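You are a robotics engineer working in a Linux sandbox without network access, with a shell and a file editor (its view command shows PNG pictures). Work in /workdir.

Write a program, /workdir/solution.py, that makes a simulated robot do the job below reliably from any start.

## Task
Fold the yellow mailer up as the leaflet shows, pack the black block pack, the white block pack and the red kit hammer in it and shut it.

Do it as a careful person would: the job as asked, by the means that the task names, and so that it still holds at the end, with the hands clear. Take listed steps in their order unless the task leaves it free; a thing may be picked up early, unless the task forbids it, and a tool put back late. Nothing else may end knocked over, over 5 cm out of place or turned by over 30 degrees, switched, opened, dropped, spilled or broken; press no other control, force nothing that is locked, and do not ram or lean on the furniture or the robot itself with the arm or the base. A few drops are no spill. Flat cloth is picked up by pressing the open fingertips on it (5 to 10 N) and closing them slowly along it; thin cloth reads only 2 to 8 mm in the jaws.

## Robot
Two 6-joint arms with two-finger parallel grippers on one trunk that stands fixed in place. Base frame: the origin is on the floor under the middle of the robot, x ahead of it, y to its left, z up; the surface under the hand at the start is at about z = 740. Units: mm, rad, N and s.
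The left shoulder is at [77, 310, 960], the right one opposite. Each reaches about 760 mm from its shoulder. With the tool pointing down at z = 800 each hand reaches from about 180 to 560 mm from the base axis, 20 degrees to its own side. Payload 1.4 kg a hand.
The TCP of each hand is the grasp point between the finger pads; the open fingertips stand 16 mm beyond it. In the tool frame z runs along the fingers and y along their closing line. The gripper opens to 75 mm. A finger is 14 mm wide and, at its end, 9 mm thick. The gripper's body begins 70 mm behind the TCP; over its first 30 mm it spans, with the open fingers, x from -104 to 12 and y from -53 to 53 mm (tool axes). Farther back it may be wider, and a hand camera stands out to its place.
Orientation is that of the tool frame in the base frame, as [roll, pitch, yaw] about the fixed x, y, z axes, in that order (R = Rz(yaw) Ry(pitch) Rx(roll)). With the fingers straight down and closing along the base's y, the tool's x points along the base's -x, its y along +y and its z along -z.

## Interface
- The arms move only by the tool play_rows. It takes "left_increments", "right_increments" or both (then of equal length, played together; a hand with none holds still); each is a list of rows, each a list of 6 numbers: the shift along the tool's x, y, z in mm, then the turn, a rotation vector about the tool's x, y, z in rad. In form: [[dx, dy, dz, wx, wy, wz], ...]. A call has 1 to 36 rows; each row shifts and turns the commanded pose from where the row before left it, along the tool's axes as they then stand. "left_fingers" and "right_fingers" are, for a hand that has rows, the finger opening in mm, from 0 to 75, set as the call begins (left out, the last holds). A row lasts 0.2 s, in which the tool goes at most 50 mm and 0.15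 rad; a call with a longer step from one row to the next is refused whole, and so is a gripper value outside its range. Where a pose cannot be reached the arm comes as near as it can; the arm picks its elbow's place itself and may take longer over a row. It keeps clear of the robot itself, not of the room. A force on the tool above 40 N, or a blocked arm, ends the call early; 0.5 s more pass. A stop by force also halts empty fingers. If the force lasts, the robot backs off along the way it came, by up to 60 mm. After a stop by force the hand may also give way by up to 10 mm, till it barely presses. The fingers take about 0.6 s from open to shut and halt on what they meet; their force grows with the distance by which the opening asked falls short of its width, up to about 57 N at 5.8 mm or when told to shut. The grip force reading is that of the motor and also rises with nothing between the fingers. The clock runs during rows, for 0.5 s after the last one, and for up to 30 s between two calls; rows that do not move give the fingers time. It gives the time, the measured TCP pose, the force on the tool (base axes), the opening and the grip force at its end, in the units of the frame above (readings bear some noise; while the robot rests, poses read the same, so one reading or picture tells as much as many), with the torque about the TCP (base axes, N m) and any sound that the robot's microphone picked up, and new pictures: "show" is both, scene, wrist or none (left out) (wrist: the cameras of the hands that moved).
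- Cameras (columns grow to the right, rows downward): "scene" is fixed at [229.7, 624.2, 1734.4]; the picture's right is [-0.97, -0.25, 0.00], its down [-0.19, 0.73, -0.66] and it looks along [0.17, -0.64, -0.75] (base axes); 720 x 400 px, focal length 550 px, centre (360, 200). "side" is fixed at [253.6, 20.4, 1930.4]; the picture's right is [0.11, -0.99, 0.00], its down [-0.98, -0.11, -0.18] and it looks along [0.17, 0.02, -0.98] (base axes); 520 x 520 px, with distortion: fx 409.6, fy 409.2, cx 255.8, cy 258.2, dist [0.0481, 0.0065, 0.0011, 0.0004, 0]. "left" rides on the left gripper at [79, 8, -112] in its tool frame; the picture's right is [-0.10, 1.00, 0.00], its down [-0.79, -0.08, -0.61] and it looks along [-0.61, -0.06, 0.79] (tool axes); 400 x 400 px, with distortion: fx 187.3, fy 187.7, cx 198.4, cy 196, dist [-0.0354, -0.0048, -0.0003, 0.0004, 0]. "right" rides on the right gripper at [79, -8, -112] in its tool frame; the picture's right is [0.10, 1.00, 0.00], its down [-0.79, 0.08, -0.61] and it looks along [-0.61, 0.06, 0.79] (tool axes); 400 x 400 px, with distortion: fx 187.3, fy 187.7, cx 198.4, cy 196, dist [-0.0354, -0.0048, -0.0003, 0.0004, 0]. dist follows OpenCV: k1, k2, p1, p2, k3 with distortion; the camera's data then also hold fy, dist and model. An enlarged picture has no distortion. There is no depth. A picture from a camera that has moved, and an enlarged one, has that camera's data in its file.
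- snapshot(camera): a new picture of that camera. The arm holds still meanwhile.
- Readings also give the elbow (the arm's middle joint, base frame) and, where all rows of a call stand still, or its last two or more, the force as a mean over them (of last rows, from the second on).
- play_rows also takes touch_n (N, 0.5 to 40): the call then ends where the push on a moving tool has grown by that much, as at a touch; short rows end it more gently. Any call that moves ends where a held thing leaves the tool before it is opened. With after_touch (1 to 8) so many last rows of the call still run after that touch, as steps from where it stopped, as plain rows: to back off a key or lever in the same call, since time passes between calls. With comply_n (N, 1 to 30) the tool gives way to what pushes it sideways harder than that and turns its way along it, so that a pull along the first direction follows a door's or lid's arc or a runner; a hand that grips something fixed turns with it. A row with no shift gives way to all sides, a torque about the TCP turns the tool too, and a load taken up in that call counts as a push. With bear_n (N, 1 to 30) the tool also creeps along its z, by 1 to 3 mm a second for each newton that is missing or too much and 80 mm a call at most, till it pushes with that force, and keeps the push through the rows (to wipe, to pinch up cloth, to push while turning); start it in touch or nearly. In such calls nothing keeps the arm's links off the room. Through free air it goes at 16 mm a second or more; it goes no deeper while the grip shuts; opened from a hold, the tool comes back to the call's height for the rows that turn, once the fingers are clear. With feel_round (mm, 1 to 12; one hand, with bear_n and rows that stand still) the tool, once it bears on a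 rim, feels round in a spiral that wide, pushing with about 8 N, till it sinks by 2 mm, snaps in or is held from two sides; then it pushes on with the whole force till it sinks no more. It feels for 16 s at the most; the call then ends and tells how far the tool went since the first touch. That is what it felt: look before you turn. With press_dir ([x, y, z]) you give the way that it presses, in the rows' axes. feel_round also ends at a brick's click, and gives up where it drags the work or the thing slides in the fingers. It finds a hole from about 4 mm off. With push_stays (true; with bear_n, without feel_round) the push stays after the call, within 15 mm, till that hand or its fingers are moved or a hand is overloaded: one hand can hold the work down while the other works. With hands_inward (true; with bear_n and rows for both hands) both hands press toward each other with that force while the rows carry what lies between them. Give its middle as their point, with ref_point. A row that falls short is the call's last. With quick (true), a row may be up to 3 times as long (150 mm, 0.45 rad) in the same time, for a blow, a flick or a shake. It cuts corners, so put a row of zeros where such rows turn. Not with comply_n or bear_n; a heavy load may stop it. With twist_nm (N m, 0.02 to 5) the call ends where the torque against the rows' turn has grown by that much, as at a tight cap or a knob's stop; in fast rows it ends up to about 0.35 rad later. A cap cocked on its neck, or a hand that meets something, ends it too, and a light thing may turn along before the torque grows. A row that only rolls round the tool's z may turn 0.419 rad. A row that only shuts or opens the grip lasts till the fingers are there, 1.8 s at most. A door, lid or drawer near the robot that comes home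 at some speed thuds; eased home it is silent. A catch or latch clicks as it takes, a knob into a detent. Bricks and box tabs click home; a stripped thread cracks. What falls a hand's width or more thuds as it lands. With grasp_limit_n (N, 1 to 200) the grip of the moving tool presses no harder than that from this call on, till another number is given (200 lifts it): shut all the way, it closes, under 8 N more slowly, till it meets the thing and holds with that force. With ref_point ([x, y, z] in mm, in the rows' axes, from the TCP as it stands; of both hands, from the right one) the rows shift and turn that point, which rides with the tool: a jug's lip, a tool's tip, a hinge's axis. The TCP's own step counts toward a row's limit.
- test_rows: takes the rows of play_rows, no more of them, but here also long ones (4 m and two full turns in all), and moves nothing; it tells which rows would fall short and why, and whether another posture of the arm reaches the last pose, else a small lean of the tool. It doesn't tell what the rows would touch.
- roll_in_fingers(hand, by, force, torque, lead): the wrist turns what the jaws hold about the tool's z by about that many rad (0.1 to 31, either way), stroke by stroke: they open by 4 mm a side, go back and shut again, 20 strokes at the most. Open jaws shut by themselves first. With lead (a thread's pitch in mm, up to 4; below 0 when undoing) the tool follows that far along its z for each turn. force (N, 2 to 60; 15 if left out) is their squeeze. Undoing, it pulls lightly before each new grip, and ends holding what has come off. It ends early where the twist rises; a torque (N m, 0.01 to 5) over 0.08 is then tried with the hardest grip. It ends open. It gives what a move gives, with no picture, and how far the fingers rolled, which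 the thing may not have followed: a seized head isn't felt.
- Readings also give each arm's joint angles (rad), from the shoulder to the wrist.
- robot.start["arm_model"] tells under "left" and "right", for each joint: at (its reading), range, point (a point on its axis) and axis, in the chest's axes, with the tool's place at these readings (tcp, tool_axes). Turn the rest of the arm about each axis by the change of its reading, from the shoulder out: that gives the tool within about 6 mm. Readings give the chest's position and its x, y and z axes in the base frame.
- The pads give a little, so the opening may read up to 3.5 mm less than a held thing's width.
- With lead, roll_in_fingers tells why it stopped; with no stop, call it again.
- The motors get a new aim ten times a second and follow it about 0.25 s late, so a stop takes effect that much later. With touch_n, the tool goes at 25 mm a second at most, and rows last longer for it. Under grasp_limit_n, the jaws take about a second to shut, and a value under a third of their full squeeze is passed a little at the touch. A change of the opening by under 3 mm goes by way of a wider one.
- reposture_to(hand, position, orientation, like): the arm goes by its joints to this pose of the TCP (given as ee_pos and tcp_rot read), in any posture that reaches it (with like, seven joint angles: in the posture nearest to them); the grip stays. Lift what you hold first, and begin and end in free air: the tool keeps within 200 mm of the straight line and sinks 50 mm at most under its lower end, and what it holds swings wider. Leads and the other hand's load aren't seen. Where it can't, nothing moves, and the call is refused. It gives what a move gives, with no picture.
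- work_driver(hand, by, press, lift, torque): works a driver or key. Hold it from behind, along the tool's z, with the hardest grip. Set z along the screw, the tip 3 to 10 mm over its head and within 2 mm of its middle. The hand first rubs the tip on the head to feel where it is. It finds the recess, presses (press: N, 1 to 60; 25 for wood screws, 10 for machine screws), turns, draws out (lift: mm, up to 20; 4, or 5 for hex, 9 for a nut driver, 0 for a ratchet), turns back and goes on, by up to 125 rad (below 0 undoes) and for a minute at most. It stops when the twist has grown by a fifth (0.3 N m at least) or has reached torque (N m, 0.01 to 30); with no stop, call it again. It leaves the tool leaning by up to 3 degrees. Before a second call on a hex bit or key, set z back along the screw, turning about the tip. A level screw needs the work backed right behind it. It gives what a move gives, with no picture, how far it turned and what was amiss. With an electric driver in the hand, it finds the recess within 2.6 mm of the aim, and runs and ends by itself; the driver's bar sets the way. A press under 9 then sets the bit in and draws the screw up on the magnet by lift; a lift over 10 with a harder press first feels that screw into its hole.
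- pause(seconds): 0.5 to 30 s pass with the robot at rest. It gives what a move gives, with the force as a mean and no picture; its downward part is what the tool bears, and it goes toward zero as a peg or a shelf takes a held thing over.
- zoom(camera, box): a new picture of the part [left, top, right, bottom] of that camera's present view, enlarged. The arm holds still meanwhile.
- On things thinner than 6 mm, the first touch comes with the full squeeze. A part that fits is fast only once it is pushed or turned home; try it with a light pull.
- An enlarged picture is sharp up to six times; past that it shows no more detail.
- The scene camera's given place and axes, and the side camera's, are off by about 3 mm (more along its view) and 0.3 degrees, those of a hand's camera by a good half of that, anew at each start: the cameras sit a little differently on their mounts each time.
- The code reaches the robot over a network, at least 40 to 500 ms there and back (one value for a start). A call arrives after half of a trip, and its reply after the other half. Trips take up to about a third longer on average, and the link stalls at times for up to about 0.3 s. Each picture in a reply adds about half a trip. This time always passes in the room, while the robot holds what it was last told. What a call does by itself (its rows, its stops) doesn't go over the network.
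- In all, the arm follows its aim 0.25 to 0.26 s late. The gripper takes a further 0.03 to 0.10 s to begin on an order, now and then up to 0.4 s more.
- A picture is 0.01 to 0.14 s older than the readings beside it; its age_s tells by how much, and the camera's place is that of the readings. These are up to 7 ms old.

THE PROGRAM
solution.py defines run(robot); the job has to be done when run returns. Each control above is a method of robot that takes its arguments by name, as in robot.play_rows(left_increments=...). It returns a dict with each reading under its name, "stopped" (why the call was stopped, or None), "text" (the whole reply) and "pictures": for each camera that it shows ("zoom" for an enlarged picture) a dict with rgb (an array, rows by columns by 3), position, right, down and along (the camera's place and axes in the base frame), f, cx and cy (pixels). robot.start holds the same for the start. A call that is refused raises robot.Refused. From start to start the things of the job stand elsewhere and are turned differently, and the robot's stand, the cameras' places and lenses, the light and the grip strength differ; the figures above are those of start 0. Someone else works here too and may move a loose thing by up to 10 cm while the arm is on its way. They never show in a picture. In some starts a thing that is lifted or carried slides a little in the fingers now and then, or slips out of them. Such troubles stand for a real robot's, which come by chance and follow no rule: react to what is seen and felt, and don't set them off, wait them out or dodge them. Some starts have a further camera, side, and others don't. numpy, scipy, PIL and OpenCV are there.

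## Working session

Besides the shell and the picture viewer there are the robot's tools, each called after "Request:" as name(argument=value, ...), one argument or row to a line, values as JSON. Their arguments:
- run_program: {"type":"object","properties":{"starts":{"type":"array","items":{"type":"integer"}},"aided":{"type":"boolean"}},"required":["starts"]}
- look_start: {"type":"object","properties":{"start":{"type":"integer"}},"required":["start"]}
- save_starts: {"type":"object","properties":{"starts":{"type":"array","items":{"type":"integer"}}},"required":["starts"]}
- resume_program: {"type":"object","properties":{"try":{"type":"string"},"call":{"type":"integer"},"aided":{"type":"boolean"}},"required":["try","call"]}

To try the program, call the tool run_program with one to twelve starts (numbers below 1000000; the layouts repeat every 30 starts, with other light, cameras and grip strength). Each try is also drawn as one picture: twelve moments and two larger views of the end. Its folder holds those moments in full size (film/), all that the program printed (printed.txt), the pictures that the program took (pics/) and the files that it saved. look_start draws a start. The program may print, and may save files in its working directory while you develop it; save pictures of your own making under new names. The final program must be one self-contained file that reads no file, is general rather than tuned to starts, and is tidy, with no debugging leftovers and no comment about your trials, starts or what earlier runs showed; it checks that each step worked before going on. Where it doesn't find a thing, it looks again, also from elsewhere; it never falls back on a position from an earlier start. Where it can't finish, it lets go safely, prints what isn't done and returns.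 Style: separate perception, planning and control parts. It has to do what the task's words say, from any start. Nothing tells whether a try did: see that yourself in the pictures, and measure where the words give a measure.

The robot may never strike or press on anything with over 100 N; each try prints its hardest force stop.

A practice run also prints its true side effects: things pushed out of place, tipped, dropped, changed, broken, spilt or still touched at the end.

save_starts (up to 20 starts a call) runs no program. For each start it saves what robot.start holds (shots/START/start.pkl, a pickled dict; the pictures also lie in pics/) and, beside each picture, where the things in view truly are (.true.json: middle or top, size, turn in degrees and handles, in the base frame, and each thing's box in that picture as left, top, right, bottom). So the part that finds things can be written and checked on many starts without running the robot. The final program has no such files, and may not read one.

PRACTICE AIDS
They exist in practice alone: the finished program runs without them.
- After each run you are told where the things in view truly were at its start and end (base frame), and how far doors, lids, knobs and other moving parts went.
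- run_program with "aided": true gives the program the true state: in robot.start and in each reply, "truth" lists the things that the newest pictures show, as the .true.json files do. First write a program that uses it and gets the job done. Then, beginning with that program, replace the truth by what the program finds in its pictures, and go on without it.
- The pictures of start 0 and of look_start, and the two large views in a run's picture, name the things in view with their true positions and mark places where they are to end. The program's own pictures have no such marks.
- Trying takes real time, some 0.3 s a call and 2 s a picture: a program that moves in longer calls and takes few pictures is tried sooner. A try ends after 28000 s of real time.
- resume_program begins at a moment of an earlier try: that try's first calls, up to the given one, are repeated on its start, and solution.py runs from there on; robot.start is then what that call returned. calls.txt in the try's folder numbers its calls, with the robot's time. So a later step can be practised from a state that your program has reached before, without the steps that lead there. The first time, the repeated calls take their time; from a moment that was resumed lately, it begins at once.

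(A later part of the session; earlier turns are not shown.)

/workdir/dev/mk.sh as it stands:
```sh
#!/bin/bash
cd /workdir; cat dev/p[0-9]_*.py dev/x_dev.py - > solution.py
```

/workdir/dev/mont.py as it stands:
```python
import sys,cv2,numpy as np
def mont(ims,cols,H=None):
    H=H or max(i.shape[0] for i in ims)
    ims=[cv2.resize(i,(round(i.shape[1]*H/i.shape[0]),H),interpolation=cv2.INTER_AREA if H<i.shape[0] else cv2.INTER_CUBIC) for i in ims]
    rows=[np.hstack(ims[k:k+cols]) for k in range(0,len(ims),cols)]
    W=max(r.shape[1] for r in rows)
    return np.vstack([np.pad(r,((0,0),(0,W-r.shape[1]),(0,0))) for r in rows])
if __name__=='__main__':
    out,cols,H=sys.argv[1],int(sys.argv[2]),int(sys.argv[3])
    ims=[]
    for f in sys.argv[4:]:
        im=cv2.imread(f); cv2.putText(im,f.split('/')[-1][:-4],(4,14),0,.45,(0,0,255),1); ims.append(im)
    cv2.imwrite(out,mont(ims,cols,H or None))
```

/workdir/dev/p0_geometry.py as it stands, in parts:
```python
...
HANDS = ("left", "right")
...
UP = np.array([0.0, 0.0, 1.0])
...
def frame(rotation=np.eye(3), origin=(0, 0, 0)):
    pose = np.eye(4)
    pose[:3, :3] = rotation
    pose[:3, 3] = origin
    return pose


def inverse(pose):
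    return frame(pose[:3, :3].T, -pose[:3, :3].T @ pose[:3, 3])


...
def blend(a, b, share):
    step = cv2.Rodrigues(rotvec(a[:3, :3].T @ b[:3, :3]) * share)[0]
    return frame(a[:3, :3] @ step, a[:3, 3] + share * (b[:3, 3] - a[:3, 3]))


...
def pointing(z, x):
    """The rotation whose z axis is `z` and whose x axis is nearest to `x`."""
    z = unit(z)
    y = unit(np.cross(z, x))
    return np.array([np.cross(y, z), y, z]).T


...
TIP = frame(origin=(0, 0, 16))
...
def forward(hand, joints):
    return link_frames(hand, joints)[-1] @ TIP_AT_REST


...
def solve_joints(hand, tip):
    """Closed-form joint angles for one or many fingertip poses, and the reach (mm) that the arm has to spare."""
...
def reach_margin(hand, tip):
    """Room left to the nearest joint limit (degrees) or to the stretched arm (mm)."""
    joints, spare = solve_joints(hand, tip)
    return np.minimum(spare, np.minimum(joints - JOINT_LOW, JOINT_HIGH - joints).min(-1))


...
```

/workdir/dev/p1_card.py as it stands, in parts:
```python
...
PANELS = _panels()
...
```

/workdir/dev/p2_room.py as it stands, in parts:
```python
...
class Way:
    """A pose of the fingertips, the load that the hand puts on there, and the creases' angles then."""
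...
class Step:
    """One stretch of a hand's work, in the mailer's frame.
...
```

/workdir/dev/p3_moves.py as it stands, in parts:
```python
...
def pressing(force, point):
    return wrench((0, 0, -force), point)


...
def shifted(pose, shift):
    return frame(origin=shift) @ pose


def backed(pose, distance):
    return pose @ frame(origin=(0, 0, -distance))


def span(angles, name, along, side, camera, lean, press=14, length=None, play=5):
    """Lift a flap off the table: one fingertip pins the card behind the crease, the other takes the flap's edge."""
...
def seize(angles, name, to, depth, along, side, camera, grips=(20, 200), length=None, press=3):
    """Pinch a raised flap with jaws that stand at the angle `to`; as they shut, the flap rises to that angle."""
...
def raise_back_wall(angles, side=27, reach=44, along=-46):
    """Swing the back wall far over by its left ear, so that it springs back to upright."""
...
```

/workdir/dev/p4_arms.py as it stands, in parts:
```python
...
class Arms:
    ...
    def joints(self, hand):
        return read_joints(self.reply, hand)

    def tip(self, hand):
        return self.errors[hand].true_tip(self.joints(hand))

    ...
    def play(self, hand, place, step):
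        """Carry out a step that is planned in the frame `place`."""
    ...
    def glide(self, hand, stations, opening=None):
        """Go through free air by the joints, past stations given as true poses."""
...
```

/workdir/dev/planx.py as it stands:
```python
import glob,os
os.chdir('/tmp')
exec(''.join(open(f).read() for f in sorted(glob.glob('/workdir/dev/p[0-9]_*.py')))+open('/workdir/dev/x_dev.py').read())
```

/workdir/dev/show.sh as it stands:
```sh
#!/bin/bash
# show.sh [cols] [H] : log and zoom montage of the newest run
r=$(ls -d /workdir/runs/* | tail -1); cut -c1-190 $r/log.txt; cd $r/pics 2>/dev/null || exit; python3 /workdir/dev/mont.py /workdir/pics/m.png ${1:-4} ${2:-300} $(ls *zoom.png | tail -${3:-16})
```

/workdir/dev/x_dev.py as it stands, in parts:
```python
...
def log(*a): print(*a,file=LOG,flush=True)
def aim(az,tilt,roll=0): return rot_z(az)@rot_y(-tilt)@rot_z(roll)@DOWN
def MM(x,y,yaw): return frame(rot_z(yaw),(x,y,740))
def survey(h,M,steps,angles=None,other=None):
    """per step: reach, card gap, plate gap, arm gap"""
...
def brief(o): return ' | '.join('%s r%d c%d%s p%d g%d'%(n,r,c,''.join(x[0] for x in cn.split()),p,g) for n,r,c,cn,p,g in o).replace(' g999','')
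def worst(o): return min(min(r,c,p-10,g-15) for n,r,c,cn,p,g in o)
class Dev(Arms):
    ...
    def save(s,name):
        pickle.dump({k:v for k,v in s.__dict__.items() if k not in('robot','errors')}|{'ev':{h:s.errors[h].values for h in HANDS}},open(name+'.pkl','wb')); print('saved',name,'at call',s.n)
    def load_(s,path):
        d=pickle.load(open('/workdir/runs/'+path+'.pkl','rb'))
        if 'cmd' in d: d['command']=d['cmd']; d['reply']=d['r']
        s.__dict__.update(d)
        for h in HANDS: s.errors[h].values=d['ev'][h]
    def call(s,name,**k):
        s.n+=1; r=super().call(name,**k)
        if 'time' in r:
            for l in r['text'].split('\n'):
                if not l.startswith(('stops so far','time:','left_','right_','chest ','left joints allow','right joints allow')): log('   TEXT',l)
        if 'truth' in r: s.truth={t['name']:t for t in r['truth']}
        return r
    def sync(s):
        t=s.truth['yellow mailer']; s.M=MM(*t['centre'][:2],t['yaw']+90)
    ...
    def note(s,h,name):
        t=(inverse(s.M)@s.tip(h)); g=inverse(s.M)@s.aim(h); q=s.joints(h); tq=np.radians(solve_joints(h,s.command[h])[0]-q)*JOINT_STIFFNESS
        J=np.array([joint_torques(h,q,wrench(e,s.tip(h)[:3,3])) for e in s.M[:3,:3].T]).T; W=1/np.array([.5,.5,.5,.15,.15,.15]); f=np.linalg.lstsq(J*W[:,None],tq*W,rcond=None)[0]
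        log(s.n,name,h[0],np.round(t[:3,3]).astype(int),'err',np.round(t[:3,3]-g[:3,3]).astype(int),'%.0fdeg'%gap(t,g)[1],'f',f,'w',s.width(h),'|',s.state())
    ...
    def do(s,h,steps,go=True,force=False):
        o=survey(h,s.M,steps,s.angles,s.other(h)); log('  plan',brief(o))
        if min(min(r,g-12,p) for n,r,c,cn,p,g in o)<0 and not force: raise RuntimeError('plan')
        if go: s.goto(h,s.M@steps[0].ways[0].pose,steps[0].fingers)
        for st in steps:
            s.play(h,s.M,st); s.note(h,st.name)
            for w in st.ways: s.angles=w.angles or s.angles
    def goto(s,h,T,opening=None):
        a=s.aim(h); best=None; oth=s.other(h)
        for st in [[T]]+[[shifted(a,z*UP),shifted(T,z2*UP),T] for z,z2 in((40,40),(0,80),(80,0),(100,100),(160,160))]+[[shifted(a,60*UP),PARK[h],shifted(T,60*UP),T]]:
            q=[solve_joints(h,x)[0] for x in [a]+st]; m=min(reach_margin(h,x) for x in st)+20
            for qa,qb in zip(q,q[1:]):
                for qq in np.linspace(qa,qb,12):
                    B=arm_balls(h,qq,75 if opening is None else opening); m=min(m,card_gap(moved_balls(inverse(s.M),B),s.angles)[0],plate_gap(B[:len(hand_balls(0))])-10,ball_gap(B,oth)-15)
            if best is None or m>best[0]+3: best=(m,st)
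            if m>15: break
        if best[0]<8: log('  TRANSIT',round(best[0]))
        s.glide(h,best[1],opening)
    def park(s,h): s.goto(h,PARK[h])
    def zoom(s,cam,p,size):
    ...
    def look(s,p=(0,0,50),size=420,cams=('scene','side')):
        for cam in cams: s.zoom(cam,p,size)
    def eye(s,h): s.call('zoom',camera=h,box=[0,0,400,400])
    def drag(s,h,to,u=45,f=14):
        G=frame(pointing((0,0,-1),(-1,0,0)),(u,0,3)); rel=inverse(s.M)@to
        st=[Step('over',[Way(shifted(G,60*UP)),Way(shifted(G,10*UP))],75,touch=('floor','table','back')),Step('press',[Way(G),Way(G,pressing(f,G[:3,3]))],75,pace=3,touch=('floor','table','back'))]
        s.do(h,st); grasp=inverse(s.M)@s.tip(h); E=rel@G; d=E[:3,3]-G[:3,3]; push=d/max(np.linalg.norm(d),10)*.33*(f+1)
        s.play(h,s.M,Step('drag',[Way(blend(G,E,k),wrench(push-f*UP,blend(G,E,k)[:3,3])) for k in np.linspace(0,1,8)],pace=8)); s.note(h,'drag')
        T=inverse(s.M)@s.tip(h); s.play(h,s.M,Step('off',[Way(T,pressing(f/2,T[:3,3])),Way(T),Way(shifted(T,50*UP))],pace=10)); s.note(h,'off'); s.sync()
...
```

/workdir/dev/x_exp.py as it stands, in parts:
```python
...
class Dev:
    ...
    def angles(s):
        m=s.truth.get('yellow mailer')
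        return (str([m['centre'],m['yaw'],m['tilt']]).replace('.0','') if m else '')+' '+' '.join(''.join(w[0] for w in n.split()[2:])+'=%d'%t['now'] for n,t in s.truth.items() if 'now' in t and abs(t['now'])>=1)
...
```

Request:
resume_program(
  try="005_start0",
  call=26,
  aided=true,
)

```text
start 0: the program crashed; ended at 86 s after 9 calls; force stops 1, the hardest at 40 N; side effects: kitbox front is still touched; picture: runs/033_start0/film.png
truly, at the start (base frame, mm): yellow mailer middle [382.0, -214.0, 741.0], turned -98.0 degrees; black block pack middle [414.0, 159.0, 756.0], turned -121.0 degrees; yellow mailer inside top [386.0, -214.0, 743.0], turned -98.0 degrees; white block pack middle [490.0, 122.0, 756.0], turned -118.0 degrees; red kit hammer middle [605.0, 65.0, 756.0], turned -26.0 degrees; black two-by-six brick middle [374.0, 441.0, 746.0], turned -91.0 degrees; black two-by-six brick middle [324.0, 438.0, 746.0], turned 92.0 degrees; yellow two-by-two brick middle [423.0, 453.0, 746.0], turned 95.0 degrees; white base plate middle [380.0, 579.0, 742.0], turned -88.0 degrees; black two-by-four brick middle [426.0, 395.0, 746.0], turned 86.0 degrees; yellow mailer front wall middle [282.0, -200.0, 741.0], turned to 0.0 degrees (shut 90.0, open 0.0); black two-by-four brick middle [374.0, 364.0, 746.0], turned 88.0 degrees; black two-by-four brick middle [324.0, 362.0, 746.0], turned -90.0 degrees; yellow mailer left front ear middle [302.0, -66.0, 741.0], turned to -0.0 degrees (shut 90.0, open 0.0); yellow mailer left outer wall middle [403.0, -71.0, 741.0], turned to 0.0 degrees (shut 90.0, open 0.0); black two-by-four brick middle [420.0, 329.0, 746.0], turned -88.0 degrees
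truly, at the end (base frame, mm): yellow mailer middle [394.0, -219.0, 742.0], turned -95.0 degrees; black block pack middle [414.0, 159.0, 756.0], turned -121.0 degrees; yellow mailer inside top [398.0, -220.0, 743.0], turned -95.0 degrees; white block pack middle [490.0, 122.0, 756.0], turned -118.0 degrees; red kit hammer middle [605.0, 65.0, 756.0], turned -26.0 degrees; yellow mailer front wall middle [293.0, -210.0, 742.0], turned to 0.0 degrees (shut 90.0, open 0.0); yellow mailer left front ear middle [306.0, -76.0, 742.0], turned to 0.0 degrees (shut 90.0, open 0.0); yellow mailer left outer wall middle [407.0, -76.0, 742.0], turned to 0.0 degrees (shut 90.0, open 0.0); yellow mailer left wall top middle [410.0, -37.0, 742.0], turned to -0.0 degrees (shut 90.0, open 0.0); yellow mailer right front ear middle [282.0, -345.0, 742.0], turned to 0.0 degrees (shut 90.0, open 0.0); yellow mailer left inner wall middle [414.0, 1.0, 742.0], turned to -0.0 degrees (shut 90.0, open 0.0); yellow mailer back wall middle [496.0, -229.0, 742.0], turned to -0.0 degrees (shut 90.0, open 0.0); yellow mailer right outer wall middle [381.0, -363.0, 742.0], turned to 0.0 degrees (shut 90.0, open 0.0); yellow mailer left back ear middle [506.0, -94.0, 742.0], turned to 0.0 degrees (shut 90.0, open 0.0); yellow mailer right wall top middle [378.0, -402.0, 742.0], turned to 0.0 degrees (shut 90.0, open 0.0); yellow mailer right back ear middle [482.0, -363.0, 742.0], turned to 0.1 degrees (shut 90.0, open 0.0)
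truly, parts that move: yellow mailer front wall turns from 90 (shut) to 0 (open) degrees: 0 at the start, -0.2 to 0.1 on the way, 0 at the end; yellow mailer left front ear turns from 90 (shut) to 0 (open) degrees: -0 at the start, -0 to -0 on the way, 0 at the end; yellow mailer left outer wall turns from 90 (shut) to 0 (open) degrees: 0 at the start, 0 to 0.1 on the way, 0 at the end; yellow mailer right inner wall turns from 90 (shut) to 0 (open) degrees: 0 at the start, 0 to 0 on the way, 0 at the end; yellow mailer right wall top turns from 90 (shut) to 0 (open) degrees: 0 at the start, 0 to 0 on the way, 0 at the end; yellow mailer right outer wall turns from 90 (shut) to 0 (open) degrees: 0 at the start, 0 to 0 on the way, 0 at the end; yellow mailer right front ear turns from 90 (shut) to 0 (open) degrees: -0 at the start, -0 to -0 on the way, 0 at the end; yellow mailer right back ear turns from 90 (shut) to 0 (open) degrees: 0 at the start, 0 to 0.1 on the way, 0.1 at the end
saved dragged at call 31
Traceback (most recent call last):
  File "solution.py", line 676, in run
    d.do('right',span({},'front',-45,0,-1,42))
    ~~~~^^^^^^^^^^^^^^^^^^^^^^^^^^^^^^^^^^^^^^
  File "solution.py", line 646, in do
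    s.play(h,s.M,st); s.note(h,st.name)
    ~~~~~~^^^^^^^^^^
  File "solution.py", line 577, in play
    self.follow({hand: ways}, step.pace, step.rows, **options)
    ~~~~~~~~~~~^^^^^^^^^^^^^^^^^^^^^^^^^^^^^^^^^^^^^^^^^^^^^^^
  File "solution.py", line 550, in follow
    self.send({hand: self.rows(hand, ways, pace, least) for hand, ways in paths.items()}, **options)
    ~~~~~~~~~^^^^^^^^^^^^^^^^^^^^^^^^^^^^^^^^^^^^^^^^^^^^^^^^^^^^^^^^^^^^^^^^^^^^^^^^^^^^^^^^^^^^^^^
  File "solution.py", line 567, in send
    raise Trouble(stopped)
<run_path>.Trouble: stopped in row 1 (right hand): the force on the tool passed its limit at 40 N (the readings are from after the stop); the commanded pose is now the measured one
```

```bash
cd /workdir; dev/show.sh
```

```text
  plan over r36 c61rbe p151 g328 | press r46 c59l p150 g330
28 over r [46  0 17] err [1 0 4] 0deg f [-0.   0.1 -2.1] w 75.1 | [382, -214, 741, -8, 0] 
29 press r [45 -2  2] err [ 0 -2 -1] 0deg f [ -0.3   0.3 -13.4] w 75.0 | [382, -214, 741, -8, 0] 
30 drag r [78 -4  3] err [4 1 0] 2deg f [  4.4  -0.8 -13.6] w 75.1 | [392, -219, 741, -5, 0] 
31 off r [75 -5 50] err [-3 -1 -3] 1deg f [0.2 0.1 1.1] w 75.1 | [392, -219, 741, -5, 0] 
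  plan over r0 c77f p48 g214 | press r0 c66f p48 g231 | close r0 c66f p50 g231 | span r1 c56f p56 g228 | open r12 c56f p96 g245 | away r10 c125f p85 g218
   TEXT right hand out of reach, approached as far as the arm can: row 17 (row 17: joint 6 at its end (1 is at the shoulder); short by 4.0 mm and 0.052 rad)
33 over r [-101   46   17] err [5 1 4] 4deg f [ 0.4  1.5 -5.5] w 75.1 | [392, -219, 741, -5, 0] 
34 press r [-101   44    5] err [ 4 -1  3] 3deg f [ -0.    1.8 -19.1] w 74.6 | [392, -219, 742, -5, 0] 
   TEXT stopped in row 1 (right hand): the force on the tool passed its limit at 40 N (the readings are from after the stop); the commanded pose is now the measured one
```

```bash
cd /workdir; ls runs/033_start0/film | head -20; python3 dev/mont.py pics/m.png 2 520 start0/pics/000_side.png runs/033_start0/film/$(ls runs/033_start0/film | tail -1)
```

```text
00_55s.png
01_55s.png
02_62s.png
03_62s.png
04_70s.png
05_70s.png
06_76s.png
07_76s.png
08_82s.png
09_82s.png
10_86s.png
11_86s.png
```

View /workdir/pics/m.png

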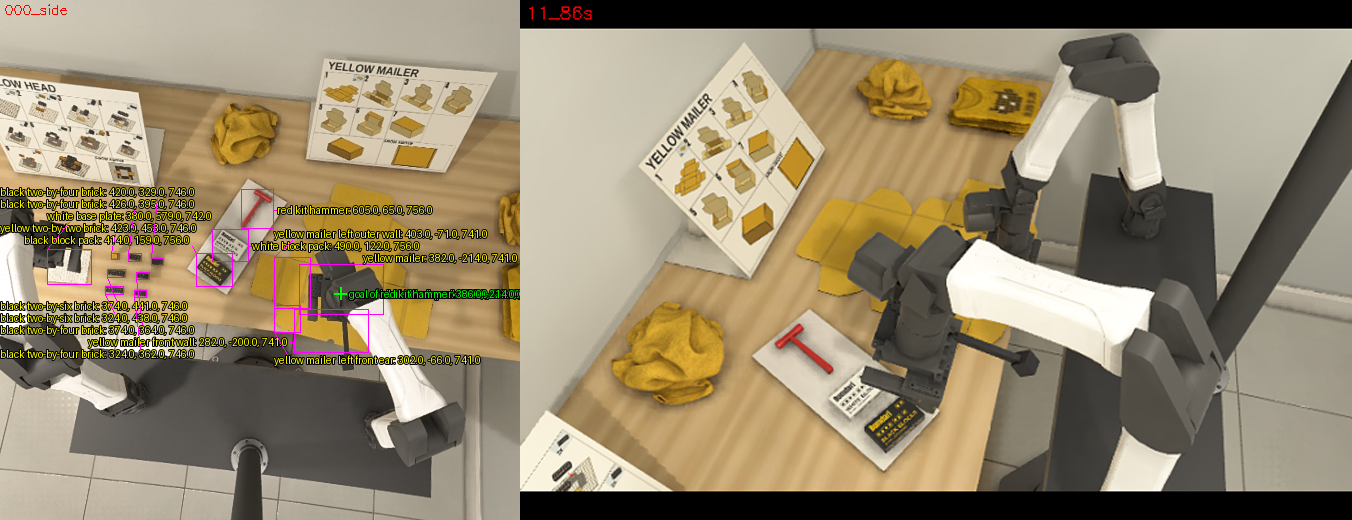

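```bash
cd /workdir; python3 - <<'E'
import re
s=open('dev/x_dev.py').read()
s=s.replace("def drag(s,h,to,u=45,f=14):","def drag(s,h,to,at=(102,106),x=(0,1,0),f=10,w=56):")
s=s.replace("G=frame(pointing((0,0,-1),(-1,0,0)),(u,0,3))","G=frame(pointing((0,0,-1),x),(*at,3))")
s=s.replace("Way(shifted(G,10*UP))],75,touch=('floor','table','back')),Step('press',[Way(G),Way(G,pressing(f,G[:3,3]))],75,pace=3,touch=('floor','table','back'))]","Way(shifted(G,10*UP))],w,touch=('table',*PANELS)),Step('press',[Way(G),Way(G,pressing(f,G[:3,3]))],w,pace=3,touch=('table',*PANELS))]")
open('dev/x_dev.py','w').write(s)
E
cat > /tmp/t.py <<'E'
exec(open('/workdir/dev/planx.py').read())
for at in((102,106),(102,-106),(-102,106),(-102,-106)):
  for x in(1,-1):
    G=frame(pointing((0,0,-1),(0,x,0)),(*at,3)); print(at,x,[int(reach_margin('right',M@G)) for M in(MM(382,-214,-8),MM(415,-250,28))])
E
python3 /tmp/t.py
```

```text
(102, 106) 1 [2, 35]
(102, 106) -1 [30, 31]
(102, -106) 1 [30, 18]
(102, -106) -1 [37, 5]
(-102, 106) 1 [-15, 33]
(-102, 106) -1 [56, 31]
(-102, -106) 1 [24, 55]
(-102, -106) -1 [26, -10]
```

```bash
cd /workdir; dev/mk.sh <<'E'
def run(robot):
    d=Dev(robot); d.load_('005_start0/cal'); d.sync()
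    d.drag('right',MM(415,-250,28),x=(0,-1,0)); d.save('dragged')
    d.do('right',span({},'front',-45,0,-1,42))
    d.do('right',span(d.angles,'left back ear',-30,-15,1,58)); d.park('right'); d.sync(); d.save('spanned')
    d.do('left',raise_back_wall(d.angles)); d.look(); d.save('back')
E
```

```text
(no output)
```

Request:
resume_program(
  try="005_start0",
  call=26,
  aided=true,
)

```text
start 0: the program crashed; ended at 126 s after 20 calls; force stops 0; side effects: none; picture: runs/034_start0/film.png
truly, at the start (base frame, mm): yellow mailer middle [382.0, -214.0, 741.0], turned -98.0 degrees; black block pack middle [414.0, 159.0, 756.0], turned -121.0 degrees; yellow mailer inside top [386.0, -214.0, 743.0], turned -98.0 degrees; white block pack middle [490.0, 122.0, 756.0], turned -118.0 degrees; red kit hammer middle [605.0, 65.0, 756.0], turned -26.0 degrees; black two-by-six brick middle [374.0, 441.0, 746.0], turned -91.0 degrees; black two-by-six brick middle [324.0, 438.0, 746.0], turned 92.0 degrees; yellow two-by-two brick middle [423.0, 453.0, 746.0], turned 95.0 degrees; white base plate middle [380.0, 579.0, 742.0], turned -88.0 degrees; black two-by-four brick middle [426.0, 395.0, 746.0], turned 86.0 degrees; yellow mailer front wall middle [282.0, -200.0, 741.0], turned to 0.0 degrees (shut 90.0, open 0.0); black two-by-four brick middle [374.0, 364.0, 746.0], turned 88.0 degrees; black two-by-four brick middle [324.0, 362.0, 746.0], turned -90.0 degrees; yellow mailer left front ear middle [302.0, -66.0, 741.0], turned to -0.0 degrees (shut 90.0, open 0.0); yellow mailer left outer wall middle [403.0, -71.0, 741.0], turned to 0.0 degrees (shut 90.0, open 0.0); black two-by-four brick middle [420.0, 329.0, 746.0], turned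 -88.0 degrees
truly, at the end (base frame, mm): yellow mailer middle [393.0, -265.0, 741.0], turned -91.0 degrees; black block pack middle [414.0, 159.0, 756.0], turned -121.0 degrees; yellow mailer inside top [397.0, -266.0, 743.0], turned -91.0 degrees; white block pack middle [490.0, 122.0, 756.0], turned -118.0 degrees; red kit hammer middle [605.0, 65.0, 756.0], turned -26.0 degrees; yellow mailer right inner wall middle [388.0, -487.0, 742.0], turned to -0.0 degrees (shut 90.0, open 0.0); yellow mailer right wall top middle [389.0, -448.0, 742.0], turned to 0.0 degrees (shut 90.0, open 0.0); yellow mailer right outer wall middle [390.0, -409.0, 742.0], turned to 0.0 degrees (shut 90.0, open 0.0); yellow mailer right front ear middle [289.0, -398.0, 742.0], turned to 0.1 degrees (shut 90.0, open 0.0); black two-by-four brick middle [420.0, 329.0, 746.0], turned -88.0 degrees; black two-by-four brick middle [324.0, 362.0, 746.0], turned -90.0 degrees; black two-by-four brick middle [374.0, 364.0, 746.0], turned 88.0 degrees; yellow mailer right back ear middle [491.0, -403.0, 742.0], turned to 0.1 degrees (shut 90.0, open 0.0); order board middle [526.0, 104.0, 744.0], turned -116.0 degrees; black two-by-four brick middle [426.0, 395.0, 746.0], turned 86.0 degrees; black two-by-six brick middle [324.0, 438.0, 746.0], turned 92.0 degrees
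truly, parts that move: yellow mailer front wall turns from 90 (shut) to 0 (open) degrees: 0 at the start, -2.5 to 0 on the way, 0 at the end; yellow mailer left front ear turns from 90 (shut) to 0 (open) degrees: -0 at the start, -0 to 1 on the way, 0.8 at the end; yellow mailer left outer wall turns from 90 (shut) to 0 (open) degrees: 0 at the start, -0.1 to 0.1 on the way, 0 at the end; yellow mailer right inner wall turns from 90 (shut) to 0 (open) degrees: 0 at the start, 0 to 0 on the way, -0 at the end; yellow mailer right wall top turns from 90 (shut) to 0 (open) degrees: 0 at the start, 0 to 0 on the way, 0 at the end; yellow mailer right outer wall turns from 90 (shut) to 0 (open) degrees: 0 at the start, 0 to 0 on the way, 0 at the end; yellow mailer right front ear turns from 90 (shut) to 0 (open) degrees: -0 at the start, -0 to 0.1 on the way, 0.1 at the end; yellow mailer right back ear turns from 90 (shut) to 0 (open) degrees: 0 at the start, 0 to 0.1 on the way, 0.1 at the end
saved dragged at call 31
saved spanned at call 46
Traceback (most recent call last):
  File "solution.py", line 678, in run
    d.do('left',raise_back_wall(d.angles)); d.look(); d.save('back')
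    ~~~~^^^^^^^^^^^^^^^^^^^^^^^^^^^^^^^^^^
  File "solution.py", line 643, in do
    if min(min(r,g-12,p) for n,r,c,cn,p,g in o)<0 and not force: raise RuntimeError('plan')
                                                                 ^^^^^^^^^^^^^^^^^^^^^^^^^^
RuntimeError: plan
```

```bash
cd /workdir; dev/show.sh
```

```text
  plan over r20 c79lbe p272 g195 | press r30 c69lbe p272 g202
28 over r [103 109  18] err [1 3 5] 1deg f [ 0.3 -0.4 -1.6] w 55.9 | [382, -214, 741, -8, 0] 
29 press r [101 107   4] err [-1  1  1] 1deg f [  0.1  -0.2 -10.2] w 56.2 | [382, -214, 742, -8, 0] 
30 drag r [ 56 124   4] err [-2 10  1] 2deg f [ -2.8  -0.5 -10.6] w 55.6 | [376, -220, 741, -3, 0] 
31 off r [ 55 121  51] err [-1 -3 -4] 1deg f [-0.3  0.4  1.3] w 56.1 | [376, -220, 741, -3, 0] 
  plan over r2 c77f p32 g221 | press r2 c66f p32 g238 | close r2 c66f p35 g238 | span r3 c56f p40 g232 | open r14 c56f p78 g241 | away r11 c125f p67 g219
33 over r [-103   45   16] err [2 0 4] 2deg f [ 0.5  1.6 -5.9] w 75.0 | [376, -220, 741, -3, 0] 
34 press r [-104   44    4] err [ 1 -1  3] 2deg f [  0.3   1.7 -19.6] w 74.9 | [376, -220, 743, -3, 0] fw=-2
35 close r [-114   42    4] err [-9 -3  3] 3deg f [  0.9   2.  -21.4] w 0.0 | [378, -221, 742, -3, 0] 
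36 span r [-93  37  10] err [  2  -8 -22] 5deg f [ 1.   0.3 -4.7] w 0.0 | [392, -225, 741, -3, 0] 
37 open r [-94  44  40] err [-4 -1  4] 3deg f [ 0.2  0.5 -1.2] w 74.5 | [401, -225, 741, -3, 0] 
38 away r [-100   45   85] err [0 0 1] 2deg f [-0.2  0.3 -1. ] w 74.5 | [401, -225, 741, -3, 0] 
  plan over r42 c75lbe p171 g193 | press r51 c64lbe p171 g200 | close r51 c64lbe p171 g200 | span r38 c40b p165 g212 | open r38 c40b p165 g314 | away r56 c116b p173 g267
40 over r [ 93 144  17] err [-3  9  5] 2deg f [ 1.1 -1.  -1.9] w 74.5 | [401, -225, 741, -3, 0] 
41 press r [ 93 144   4] err [-4  9  3] 3deg f [  0.8  -0.9 -15.1] w 74.1 | [401, -224, 742, -3, 0] 
42 close r [ 95 151   5] err [-2 16  3] 3deg f [  0.7  -1.7 -14.5] w 0.1 | [402, -231, 742, -3, 0] 
43 span r [ 78 115   9] err [-19  -1 -31] 6deg f [-0.9 -4.2 -4.7] w 0.1 | [390, -258, 742, -1, 0] 
44 open r [ 88 121  45] err [-9 10  0] 4deg f [ 1.1 -3.5  0.7] w 74.7 | [393, -265, 741, -1, 0] 
45 away r [ 92 133  87] err [-4  8 -3] 2deg f [-0.1 -3.   2.3] w 74.7 | [393, -265, 741, -1, 0] 
  plan over r-165 c14li p183 g404 | down r-150 c2li p177 g398 | squeeze r-152 c6li p177 g392 | squeeze r-158 c18li p175 g383 | swing r-158 c26li p175 g380 | swing r-2 c10lw p234 g365 | swing
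```

```bash
cd /workdir; dev/mk.sh <<'E'
def run(robot):
    d=Dev(robot); d.load_('005_start0/cal'); d.sync(); np.set_printoptions(precision=2)
    rng=np.random.default_rng(0)
    for h in HANDS:
        base=solve_joints(h,frame(aim(0,10),[400,-300 if h=='right' else 250,900]))[0]
        for i in range(9):
            q=base+rng.uniform(-1,1,6)*[10,6,6,15,20,40]; q0=solve_joints(h,d.command[h])[0]
            d.glide(h,[forward(h,q)]); q1=solve_joints(h,d.command[h])[0]; e=q1-d.joints(h)
            if i%3==2:
                d.call('pause',seconds=2); log('   pause',q1-d.joints(h))
            log(h[0],np.round(q1-q0).astype(int),e,(d.tip(h)-d.aim(h))[:3,3])
        d.park(h)
E
```

```text
(no output)
```

Request:
resume_program(
  try="005_start0",
  call=26,
  aided=true,
)

```text
start 0: the program ran to its end; ended at 117 s after 26 calls; force stops 0; side effects: none; picture: runs/035_start0/film.png
truly, at the start (base frame, mm): yellow mailer middle [382.0, -214.0, 741.0], turned -98.0 degrees; black block pack middle [414.0, 159.0, 756.0], turned -121.0 degrees; yellow mailer inside top [386.0, -214.0, 743.0], turned -98.0 degrees; white block pack middle [490.0, 122.0, 756.0], turned -118.0 degrees; red kit hammer middle [605.0, 65.0, 756.0], turned -26.0 degrees; black two-by-six brick middle [374.0, 441.0, 746.0], turned -91.0 degrees; black two-by-six brick middle [324.0, 438.0, 746.0], turned 92.0 degrees; yellow two-by-two brick middle [423.0, 453.0, 746.0], turned 95.0 degrees; white base plate middle [380.0, 579.0, 742.0], turned -88.0 degrees; black two-by-four brick middle [426.0, 395.0, 746.0], turned 86.0 degrees; yellow mailer front wall middle [282.0, -200.0, 741.0], turned to 0.0 degrees (shut 90.0, open 0.0); black two-by-four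 brick middle [374.0, 364.0, 746.0], turned 88.0 degrees; black two-by-four brick middle [324.0, 362.0, 746.0], turned -90.0 degrees; yellow mailer left front ear middle [302.0, -66.0, 741.0], turned to -0.0 degrees (shut 90.0, open 0.0); yellow mailer left outer wall middle [403.0, -71.0, 741.0], turned to 0.0 degrees (shut 90.0, open 0.0); black two-by-four brick middle [420.0, 329.0, 746.0], turned -88.0 degrees
truly, at the end (base frame, mm): yellow mailer middle [382.0, -214.0, 741.0], turned -98.0 degrees; black block pack middle [414.0, 159.0, 756.0], turned -121.0 degrees; yellow mailer inside top [386.0, -214.0, 743.0], turned -98.0 degrees; white block pack middle [490.0, 122.0, 756.0], turned -118.0 degrees; red kit hammer middle [605.0, 65.0, 756.0], turned -26.0 degrees; yellow mailer right inner wall middle [351.0, -433.0, 741.0], turned to 0.0 degrees (shut 90.0, open 0.0); yellow mailer right wall top middle [357.0, -395.0, 741.0], turned to 0.0 degrees (shut 90.0, open 0.0); black two-by-four brick middle [324.0, 362.0, 746.0], turned -90.0 degrees; black two-by-four brick middle [420.0, 329.0, 746.0], turned -88.0 degrees; yellow mailer right outer wall middle [362.0, -356.0, 741.0], turned to 0.0 degrees (shut 90.0, open 0.0); black two-by-four brick middle [374.0, 364.0, 746.0], turned 88.0 degrees; yellow mailer right front ear middle [264.0, -333.0, 741.0], turned to -0.0 degrees (shut 90.0, open 0.0); black two-by-four brick middle [426.0, 395.0, 746.0], turned 86.0 degrees; yellow mailer right back ear middle [463.0, -362.0, 741.0], turned to 0.0 degrees (shut 90.0, open 0.0); black two-by-six brick middle [324.0, 438.0, 746.0], turned 92.0 degrees; black two-by-six brick middle [374.0, 441.0, 746.0], turned -91.0 degrees
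truly, parts that move: yellow mailer front wall turns from 90 (shut) to 0 (open) degrees: 0 at the start, 0 to 0 on the way, 0 at the end; yellow mailer left front ear turns from 90 (shut) to 0 (open) degrees: -0 at the start, -0 to -0 on the way, -0 at the end; yellow mailer left outer wall turns from 90 (shut) to 0 (open) degrees: 0 at the start, 0 to 0 on the way, 0 at the end; yellow mailer right inner wall turns from 90 (shut) to 0 (open) degrees: 0 at the start, 0 to 0 on the way, 0 at the end; yellow mailer right wall top turns from 90 (shut) to 0 (open) degrees: 0 at the start, 0 to 0 on the way, 0 at the end; yellow mailer right outer wall turns from 90 (shut) to 0 (open) degrees: 0 at the start, 0 to 0 on the way, 0 at the end; yellow mailer right front ear turns from 90 (shut) to 0 (open) degrees: -0 at the start, -0 to -0 on the way, -0 at the end; yellow mailer right back ear turns from 90 (shut) to 0 (open) degrees: 0 at the start, 0 to 0 on the way, 0 at the end
```

```bash
cd /workdir; dev/show.sh
```

```text
l [ 14  11  -8 -26  11  22] [ 0.29  0.39 -0.57 -0.09  0.18  0.1 ] [-3.08 -2.47 -0.95]
l [ -1   5   6  27   0 -73] [-0.03 -0.05  0.62 -0.12  0.13 -0.29] [ 2.43 -0.68  1.69]
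   pause [ 0.13 -0.19 -0.   -0.19  0.06  0.29]
l [  5  -8   2 -23   2  43] [ 0.18 -0.19 -0.   -0.19  0.06  0.17] [-0.88 -0.77 -1.38]
l [-11   5  -8  -2  -8   8] [-0.17  0.57 -0.42 -0.25 -0.19  0.07] [-2.54  2.48  1.21]
l [ 6 -1 12 26  1  0] [ 0.15 -0.51  0.66 -0.02  0.08  0.02] [ 2.94 -1.19 -0.14]
   pause [ 0.12 -0.26  0.19 -0.27 -0.44 -0.61]
l [  1   0 -11  -8  -6 -27] [ 0.12 -0.26  0.19 -0.27 -0.33 -0.5 ] [-0.4   0.26 -0.5 ]
l [ -4   6  10 -11   2   1] [-0.16  0.83 -0.5   0.07  0.44 -0.13] [-1.41 -0.37  2.38]
l [  2  -6  -7  16 -14  24] [ 0.53 -0.2  -0.38  0.39 -0.22 -0.27] [-0.85 -2.19 -2.74]
   pause [ 0.09  0.21  0.3  -0.33  0.32 -0.49]
l [-10   6   5 -20  26 -45] [ 0.03  0.1   0.3  -0.33  0.32 -0.38] [ 0.05 -1.93  1.99]
r [ 25   4   3  -4 -15 -64] [ 0.28  0.3   0.48 -0.15 -0.29 -0.56] [ 1.63 -1.06  3.57]
r [ 1  1 -4 -6  3 50] [ 0.06 -0.1  -0.1   0.07  0.16  0.09] [-0.27 -0.79 -0.95]
   pause [-0.04 -0.06  0.81 -0.64 -0.08 -0.  ]
r [ -4   9   3 -14  13  20] [-0.16 -0.06  0.81 -0.64 -0.08 -0.  ] [1.73 0.39 3.11]
r [ 5  0  2 10  0  5] [-0.02 -0.18  0.52  0.01 -0.29  0.32] [2.69 1.17 1.03]
r [ 10  -6   3   2  -4 -17] [ 0.24 -0.51  0.57  0.12 -0.32 -0.27] [ 3.22 -0.04 -0.44]
   pause [ 0.26  0.78 -0.27  0.11 -0.25 -0.61]
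r [-11   3  -1  13 -17  -4] [ 0.37  0.78 -0.27  0.11 -0.25 -0.73] [-0.27 -0.89  2.27]
r [10  3 -8 -2 35 18] [ 0.21  0.44 -0.31 -0.55  0.16  0.04] [-3.19 -2.14  1.5 ]
r [-16   0  10  -1 -20 -58] [-0.51  0.02  0.57 -0.46 -0.32 -0.21] [1.71 3.01 2.3 ]
   pause [-0.02 -0.34 -0.32 -0.15 -0.18  0.36]
r [13 -1 -7 -9 -1 56] [-0.14 -0.34 -0.32 -0.15 -0.29  0.25] [-3.19  0.59 -3.32]
```

```bash
cd /workdir
python3 - <<'E'
s=open('dev/x_dev.py').read()
i=s.index("    def drag("); j=s.index("PARK={")
s=s[:i]+'''    def carry(s,h,to,pace=10):
        G=inverse(s.M)@s.aim(h); rel=inverse(s.M)@to
        log('  carry reach',[int(reach_margin(h,s.M@blend(np.eye(4),rel,k)@G)) for k in(0,.5,1)])
        s.play(h,s.M,Step('carry',[Way(blend(np.eye(4),rel,k)@G) for k in np.linspace(0,1,8)],pace=pace)); s.M=to; s.note(h,'carry')
    def release(s,h,opening=30,up=55):
        T=inverse(s.M)@s.aim(h)
        s.play(h,s.M,Step('open',[Way(T)],opening,rows=2)); s.play(h,s.M,Step('away',[Way(backed(T,up))],pace=15)); s.note(h,'released')
'''+s[j:]
s=s.replace("s.glide(h,best[1],opening)","s.glide(h,best[1],opening); s.resync(h)")
s=s.replace("    def park(s,h)","""    def resync(s,h):
        q=solve_joints(h,s.command[h])[0]; e=abs(q-s.joints(h)).max()
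        if e>1.2:
            log('  RESYNC',q-s.joints(h)); T=s.command[h]@inverse(TIP)
            s.call('reposture_to',hand=h,position=T[:3,3].tolist(),orientation=Rotation.from_matrix(T[:3,:3]).as_euler('xyz').tolist(),like=list(s.reply[h+'_joint angles']))
    def park(s,h)""")
open('dev/x_dev.py','w').write(s)
E
cat > /tmp/t.py <<'E'
exec(open('/workdir/dev/planx.py').read())
M0=MM(382,-214,-8); M1=MM(425,-250,28); e='left back ear'
for cam in(1,-1):
  for side in(-15,0,15):
    print(cam,side,'span',int(worst(survey('right',M0,span({},e,-35,side,cam,58)))),[[int(worst(survey('right',M,seize({e:25},e,to,18,-35,side,cam)))) for M in(M0,M1)] for to in(70,90)])
for al in(-60,-30,0,30):
  print(al,[[int(worst(survey('right',M1,span({e:43},'front',al,side,cam,42)))) for side in(-15,0,15)] for cam in(1,-1)])
print(brief(survey('left',M1,raise_back_wall({e:43,'front':16}))))
E
python3 /tmp/t.py
```

```text
1 -15 span 37 [[-4, 25], [26, 26]]
1 0 span -1 [[-64, 12], [-1, 20]]
1 15 span -54 [[-119, -52], [-67, -41]]
-1 -15 span -24 [[-20, -59], [-26, -61]]
-1 0 span -38 [[-19, -53], [-29, -61]]
-1 15 span -61 [[-60, -49], [-33, -61]]
-60 [[5, 10, 13], [5, 8, 10]]
-30 [[3, 9, 14], [2, 7, 10]]
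0 [[-2, 8, 15], [0, 5, 11]]
30 [[-7, 2, 11], [-3, 3, 11]]
over r5 c45lw p230 | down r6 c28lw p223 | squeeze r6 c28t p220 | squeeze r1 c34t p224 | swing r1 c19lw p136 | swing r43 c10lw p121 | swing r39 c10lw p47 | swing r37 c16lw p22 | swing r39 c10lw p31
```

```bash
cd /workdir; dev/mk.sh <<'E'
def run(robot):
    d=Dev(robot); d.load_('005_start0/cal'); d.sync(); e='left back ear'
    d.do('right',span({},e,-35,-15,1,58)); d.sync()
    d.do('right',seize(d.angles,e,88,18,-35,-15,1,grips=(20,32,200))); d.carry('right',MM(425,-250,28)); d.release('right'); d.angles[e]=42; d.sync(); d.save('carried')
    d.do('right',span(d.angles,'front',-45,8,1,42)); d.park('right'); d.sync(); d.save('spanned')
    d.do('left',raise_back_wall(d.angles)); d.look(); d.save('back')
E
```

```text
(no output)
```

Request:
resume_program(
  try="005_start0",
  call=26,
  aided=true,
)

```text
start 0: the program crashed; ended at 129 s after 24 calls; force stops 0; side effects: none; picture: runs/036_start0/film.png
truly, at the start (base frame, mm): yellow mailer middle [382.0, -214.0, 741.0], turned -98.0 degrees; black block pack middle [414.0, 159.0, 756.0], turned -121.0 degrees; yellow mailer inside top [386.0, -214.0, 743.0], turned -98.0 degrees; white block pack middle [490.0, 122.0, 756.0], turned -118.0 degrees; red kit hammer middle [605.0, 65.0, 756.0], turned -26.0 degrees; black two-by-six brick middle [374.0, 441.0, 746.0], turned -91.0 degrees; black two-by-six brick middle [324.0, 438.0, 746.0], turned 92.0 degrees; yellow two-by-two brick middle [423.0, 453.0, 746.0], turned 95.0 degrees; white base plate middle [380.0, 579.0, 742.0], turned -88.0 degrees; black two-by-four brick middle [426.0, 395.0, 746.0], turned 86.0 degrees; yellow mailer front wall middle [282.0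, -200.0, 741.0], turned to 0.0 degrees (shut 90.0, open 0.0); black two-by-four brick middle [374.0, 364.0, 746.0], turned 88.0 degrees; black two-by-four brick middle [324.0, 362.0, 746.0], turned -90.0 degrees; yellow mailer left front ear middle [302.0, -66.0, 741.0], turned to -0.0 degrees (shut 90.0, open 0.0); yellow mailer left outer wall middle [403.0, -71.0, 741.0], turned to 0.0 degrees (shut 90.0, open 0.0); black two-by-four brick middle [420.0, 329.0, 746.0], turned -88.0 degrees
truly, at the end (base frame, mm): yellow mailer middle [435.0, -262.0, 741.0], turned -63.0 degrees; black block pack middle [414.0, 159.0, 756.0], turned -121.0 degrees; yellow mailer inside top [438.0, -261.0, 743.0], turned -63.0 degrees; white block pack middle [490.0, 122.0, 756.0], turned -118.0 degrees; red kit hammer middle [605.0, 65.0, 756.0], turned -26.0 degrees; yellow mailer right front ear middle [408.0, -428.0, 751.0], turned to 0.0 degrees (shut 90.0, open 0.0); black two-by-four brick middle [420.0, 329.0, 746.0], turned -88.0 degrees; black two-by-four brick middle [324.0, 362.0, 746.0], turned -90.0 degrees; black two-by-four brick middle [374.0, 364.0, 746.0], turned 88.0 degrees; yellow mailer front wall middle [345.0, -308.0, 751.0], turned to 15.3 degrees (shut 90.0, open 0.0); yellow mailer right outer wall middle [500.0, -391.0, 741.0], turned to -0.0 degrees (shut 90.0, open 0.0); yellow mailer right wall top middle [518.0, -425.0, 741.0], turned to 0.0 degrees (shut 90.0, open 0.0); order board middle [526.0, 104.0, 744.0], turned -116.0 degrees; black two-by-four brick middle [426.0, 395.0, 746.0], turned 86.0 degrees; yellow mailer right inner wall middle [535.0, -459.0, 742.0], turned to 0.0 degrees (shut 90.0, open 0.0); black two-by-six brick middle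 [324.0, 438.0, 746.0], turned 92.0 degrees
truly, parts that move: yellow mailer front wall turns from 90 (shut) to 0 (open) degrees: 0 at the start, 0 to 41.8 on the way, 15.3 at the end; yellow mailer left front ear turns from 90 (shut) to 0 (open) degrees: -0 at the start, -0 to 0.2 on the way, 0.2 at the end; yellow mailer left outer wall turns from 90 (shut) to 0 (open) degrees: 0 at the start, 0 to 0.1 on the way, 0 at the end; yellow mailer right inner wall turns from 90 (shut) to 0 (open) degrees: 0 at the start, 0 to 0 on the way, 0 at the end; yellow mailer right wall top turns from 90 (shut) to 0 (open) degrees: 0 at the start, 0 to 0 on the way, 0 at the end; yellow mailer right outer wall turns from 90 (shut) to 0 (open) degrees: 0 at the start, 0 to 0 on the way, -0 at the end; yellow mailer right front ear turns from 90 (shut) to 0 (open) degrees: -0 at the start, -0 to -0 on the way, 0 at the end; yellow mailer right back ear turns from 90 (shut) to 0 (open) degrees: 0 at the start, 0 to 0 on the way, 0 at the end
saved carried at call 42
saved spanned at call 50
Traceback (most recent call last):
  File "solution.py", line 684, in run
    d.do('left',raise_back_wall(d.angles)); d.look(); d.save('back')
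    ~~~~^^^^^^^^^^^^^^^^^^^^^^^^^^^^^^^^^^
  File "solution.py", line 643, in do
    if min(min(r,g-12,p) for n,r,c,cn,p,g in o)<0 and not force: raise RuntimeError('plan')
                                                                 ^^^^^^^^^^^^^^^^^^^^^^^^^^
RuntimeError: plan
```

```bash
cd /workdir; dev/show.sh
```

```text
  plan over r37 c75lbe p194 g202 | press r47 c64lbe p194 g207 | close r47 c64lbe p194 g207 | span r41 c40b p178 g219 | open r41 c40b p178 g326 | away r58 c116b p188 g273
28 over r [102 136  18] err [1 1 5] 0deg f [ 0.5  0.1 -1.9] w 75.1 | [382, -214, 741, -8, 0] 
29 press r [101 135   2] err [0 0 1] 0deg f [ -0.1   0.1 -14.2] w 75.1 | [382, -214, 742, -8, 0] 
30 close r [102 137   3] err [0 2 2] 1deg f [ -0.   -0.2 -14.3] w 61.0 | [383, -212, 742, -8, 0] 
31 span r [ 97 108  16] err [ -5  -8 -23] 5deg f [-2.  -1.1 -7.5] w 18.0 | [379, -217, 741, -8, 0] lbe=24
32 open r [ 98 116  46] err [-3  5  1] 2deg f [ 0.2 -2.   0.2] w 74.7 | [379, -220, 741, -8, 0] lbe=24
33 away r [ 99 124  86] err [-3 -2 -4] 1deg f [ 0.2 -0.1  0.6] w 74.8 | [379, -220, 742, -8, 0] lbe=24
  plan over r38 c32lo p183 g194 | down r46 c26lo p192 g206 | squeeze r43 c26lo p192 g202 | squeeze r43 c35lo p191 g205 | squeeze r43 c44lo p189 g216
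35 over r [ 96 143  35] err [0 1 5] 0deg f [ 0.5  0.1 -1.7] w 52.5 | [379, -220, 742, -8, 0] lbe=24
36 down r [100 143  14] err [-1  1  4] 0deg f [ 0.5  0.  -1.4] w 52.5 | [379, -220, 742, -8, 0] lbe=24
37 squeeze r [ 98 142  22] err [-3  2 -6] 1deg f [ 0.  -0.2 -1.2] w 25.2 | [377, -224, 742, -8, 0] lbe=28
38 squeeze r [ 99 125  48] err [-3  0  8] 1deg f [ 1.1  0.7 -6.2] w 7.3 | [377, -224, 742, -8, 0] lbe=62
39 squeeze r [100 108  53] err [-1  0  9] 0deg f [ 1.1  0.4 -6.5] w 1.5 | [379, -219, 742, -8, 0] lbe=87
  carry reach [45, 48, 53]
40 carry r [112 105  56] err [10 -2 11] 3deg f [ 0.   0.3 -3.4] w 1.5 | [434, -247, 742, 26, 0] lbe=86 bw=2 l=-1
42 released r [ 84 107  95] err [-4 -2 -3] 1deg f [0.1 0.3 0.9] w 29.4 | [434, -263, 741, 27, 0] lbe=46
  plan over r22 c64lfe p45 g288 | press r22 c53lfe p45 g302 | close r22 c53lfe p47 g302 | span r13 c45lbe p51 g248 | open r11 c45lbe p102 g245 | away r19 c113lo p89 g253
44 over r [-104   45   14] err [1 0 2] 0deg f [ 0.3 -0.9 -2.5] w 75.0 | [434, -263, 741, 27, 0] lbe=46
45 press r [-105   47    3] err [0 2 1] 1deg f [  0.3  -1.3 -16.9] w 74.7 | [434, -263, 741, 27, 0] lbe=46
46 close r [-107   47    3] err [-1  2  2] 1deg f [  0.4  -1.5 -17.3] w 68.7 | [434, -263, 742, 27, 0] lbe=46
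47 span r [-98  48  27] err [-3  3 -4] 2deg f [ -1.   -0.2 -11.6] w 61.7 | [434, -263, 741, 27, 0] fw=41 lbe=46
48 open r [-94  46  38] err [-4  1  2] 1deg f [ 0.5 -0.1 -0.1] w 74.8 | [435, -262, 741, 27, 0] fw=15 lbe=46
49 away r [-99  46  82] err [ 1  1 -1] 0deg f [-0.  -0.3  0.1] w 74.8 | [435, -262, 741, 27, 0] fw=15 lbe=46
  plan over r-14 c45t p232 g393 | down r-13 c30t p225 g385 | squeeze r-13 c27t p225 g384 | squeeze r-19 c33t p225 g380 | swing r-19 c19lw p151 g361 | swing r46 c10lw p136 g330 | swing r41 c1
```

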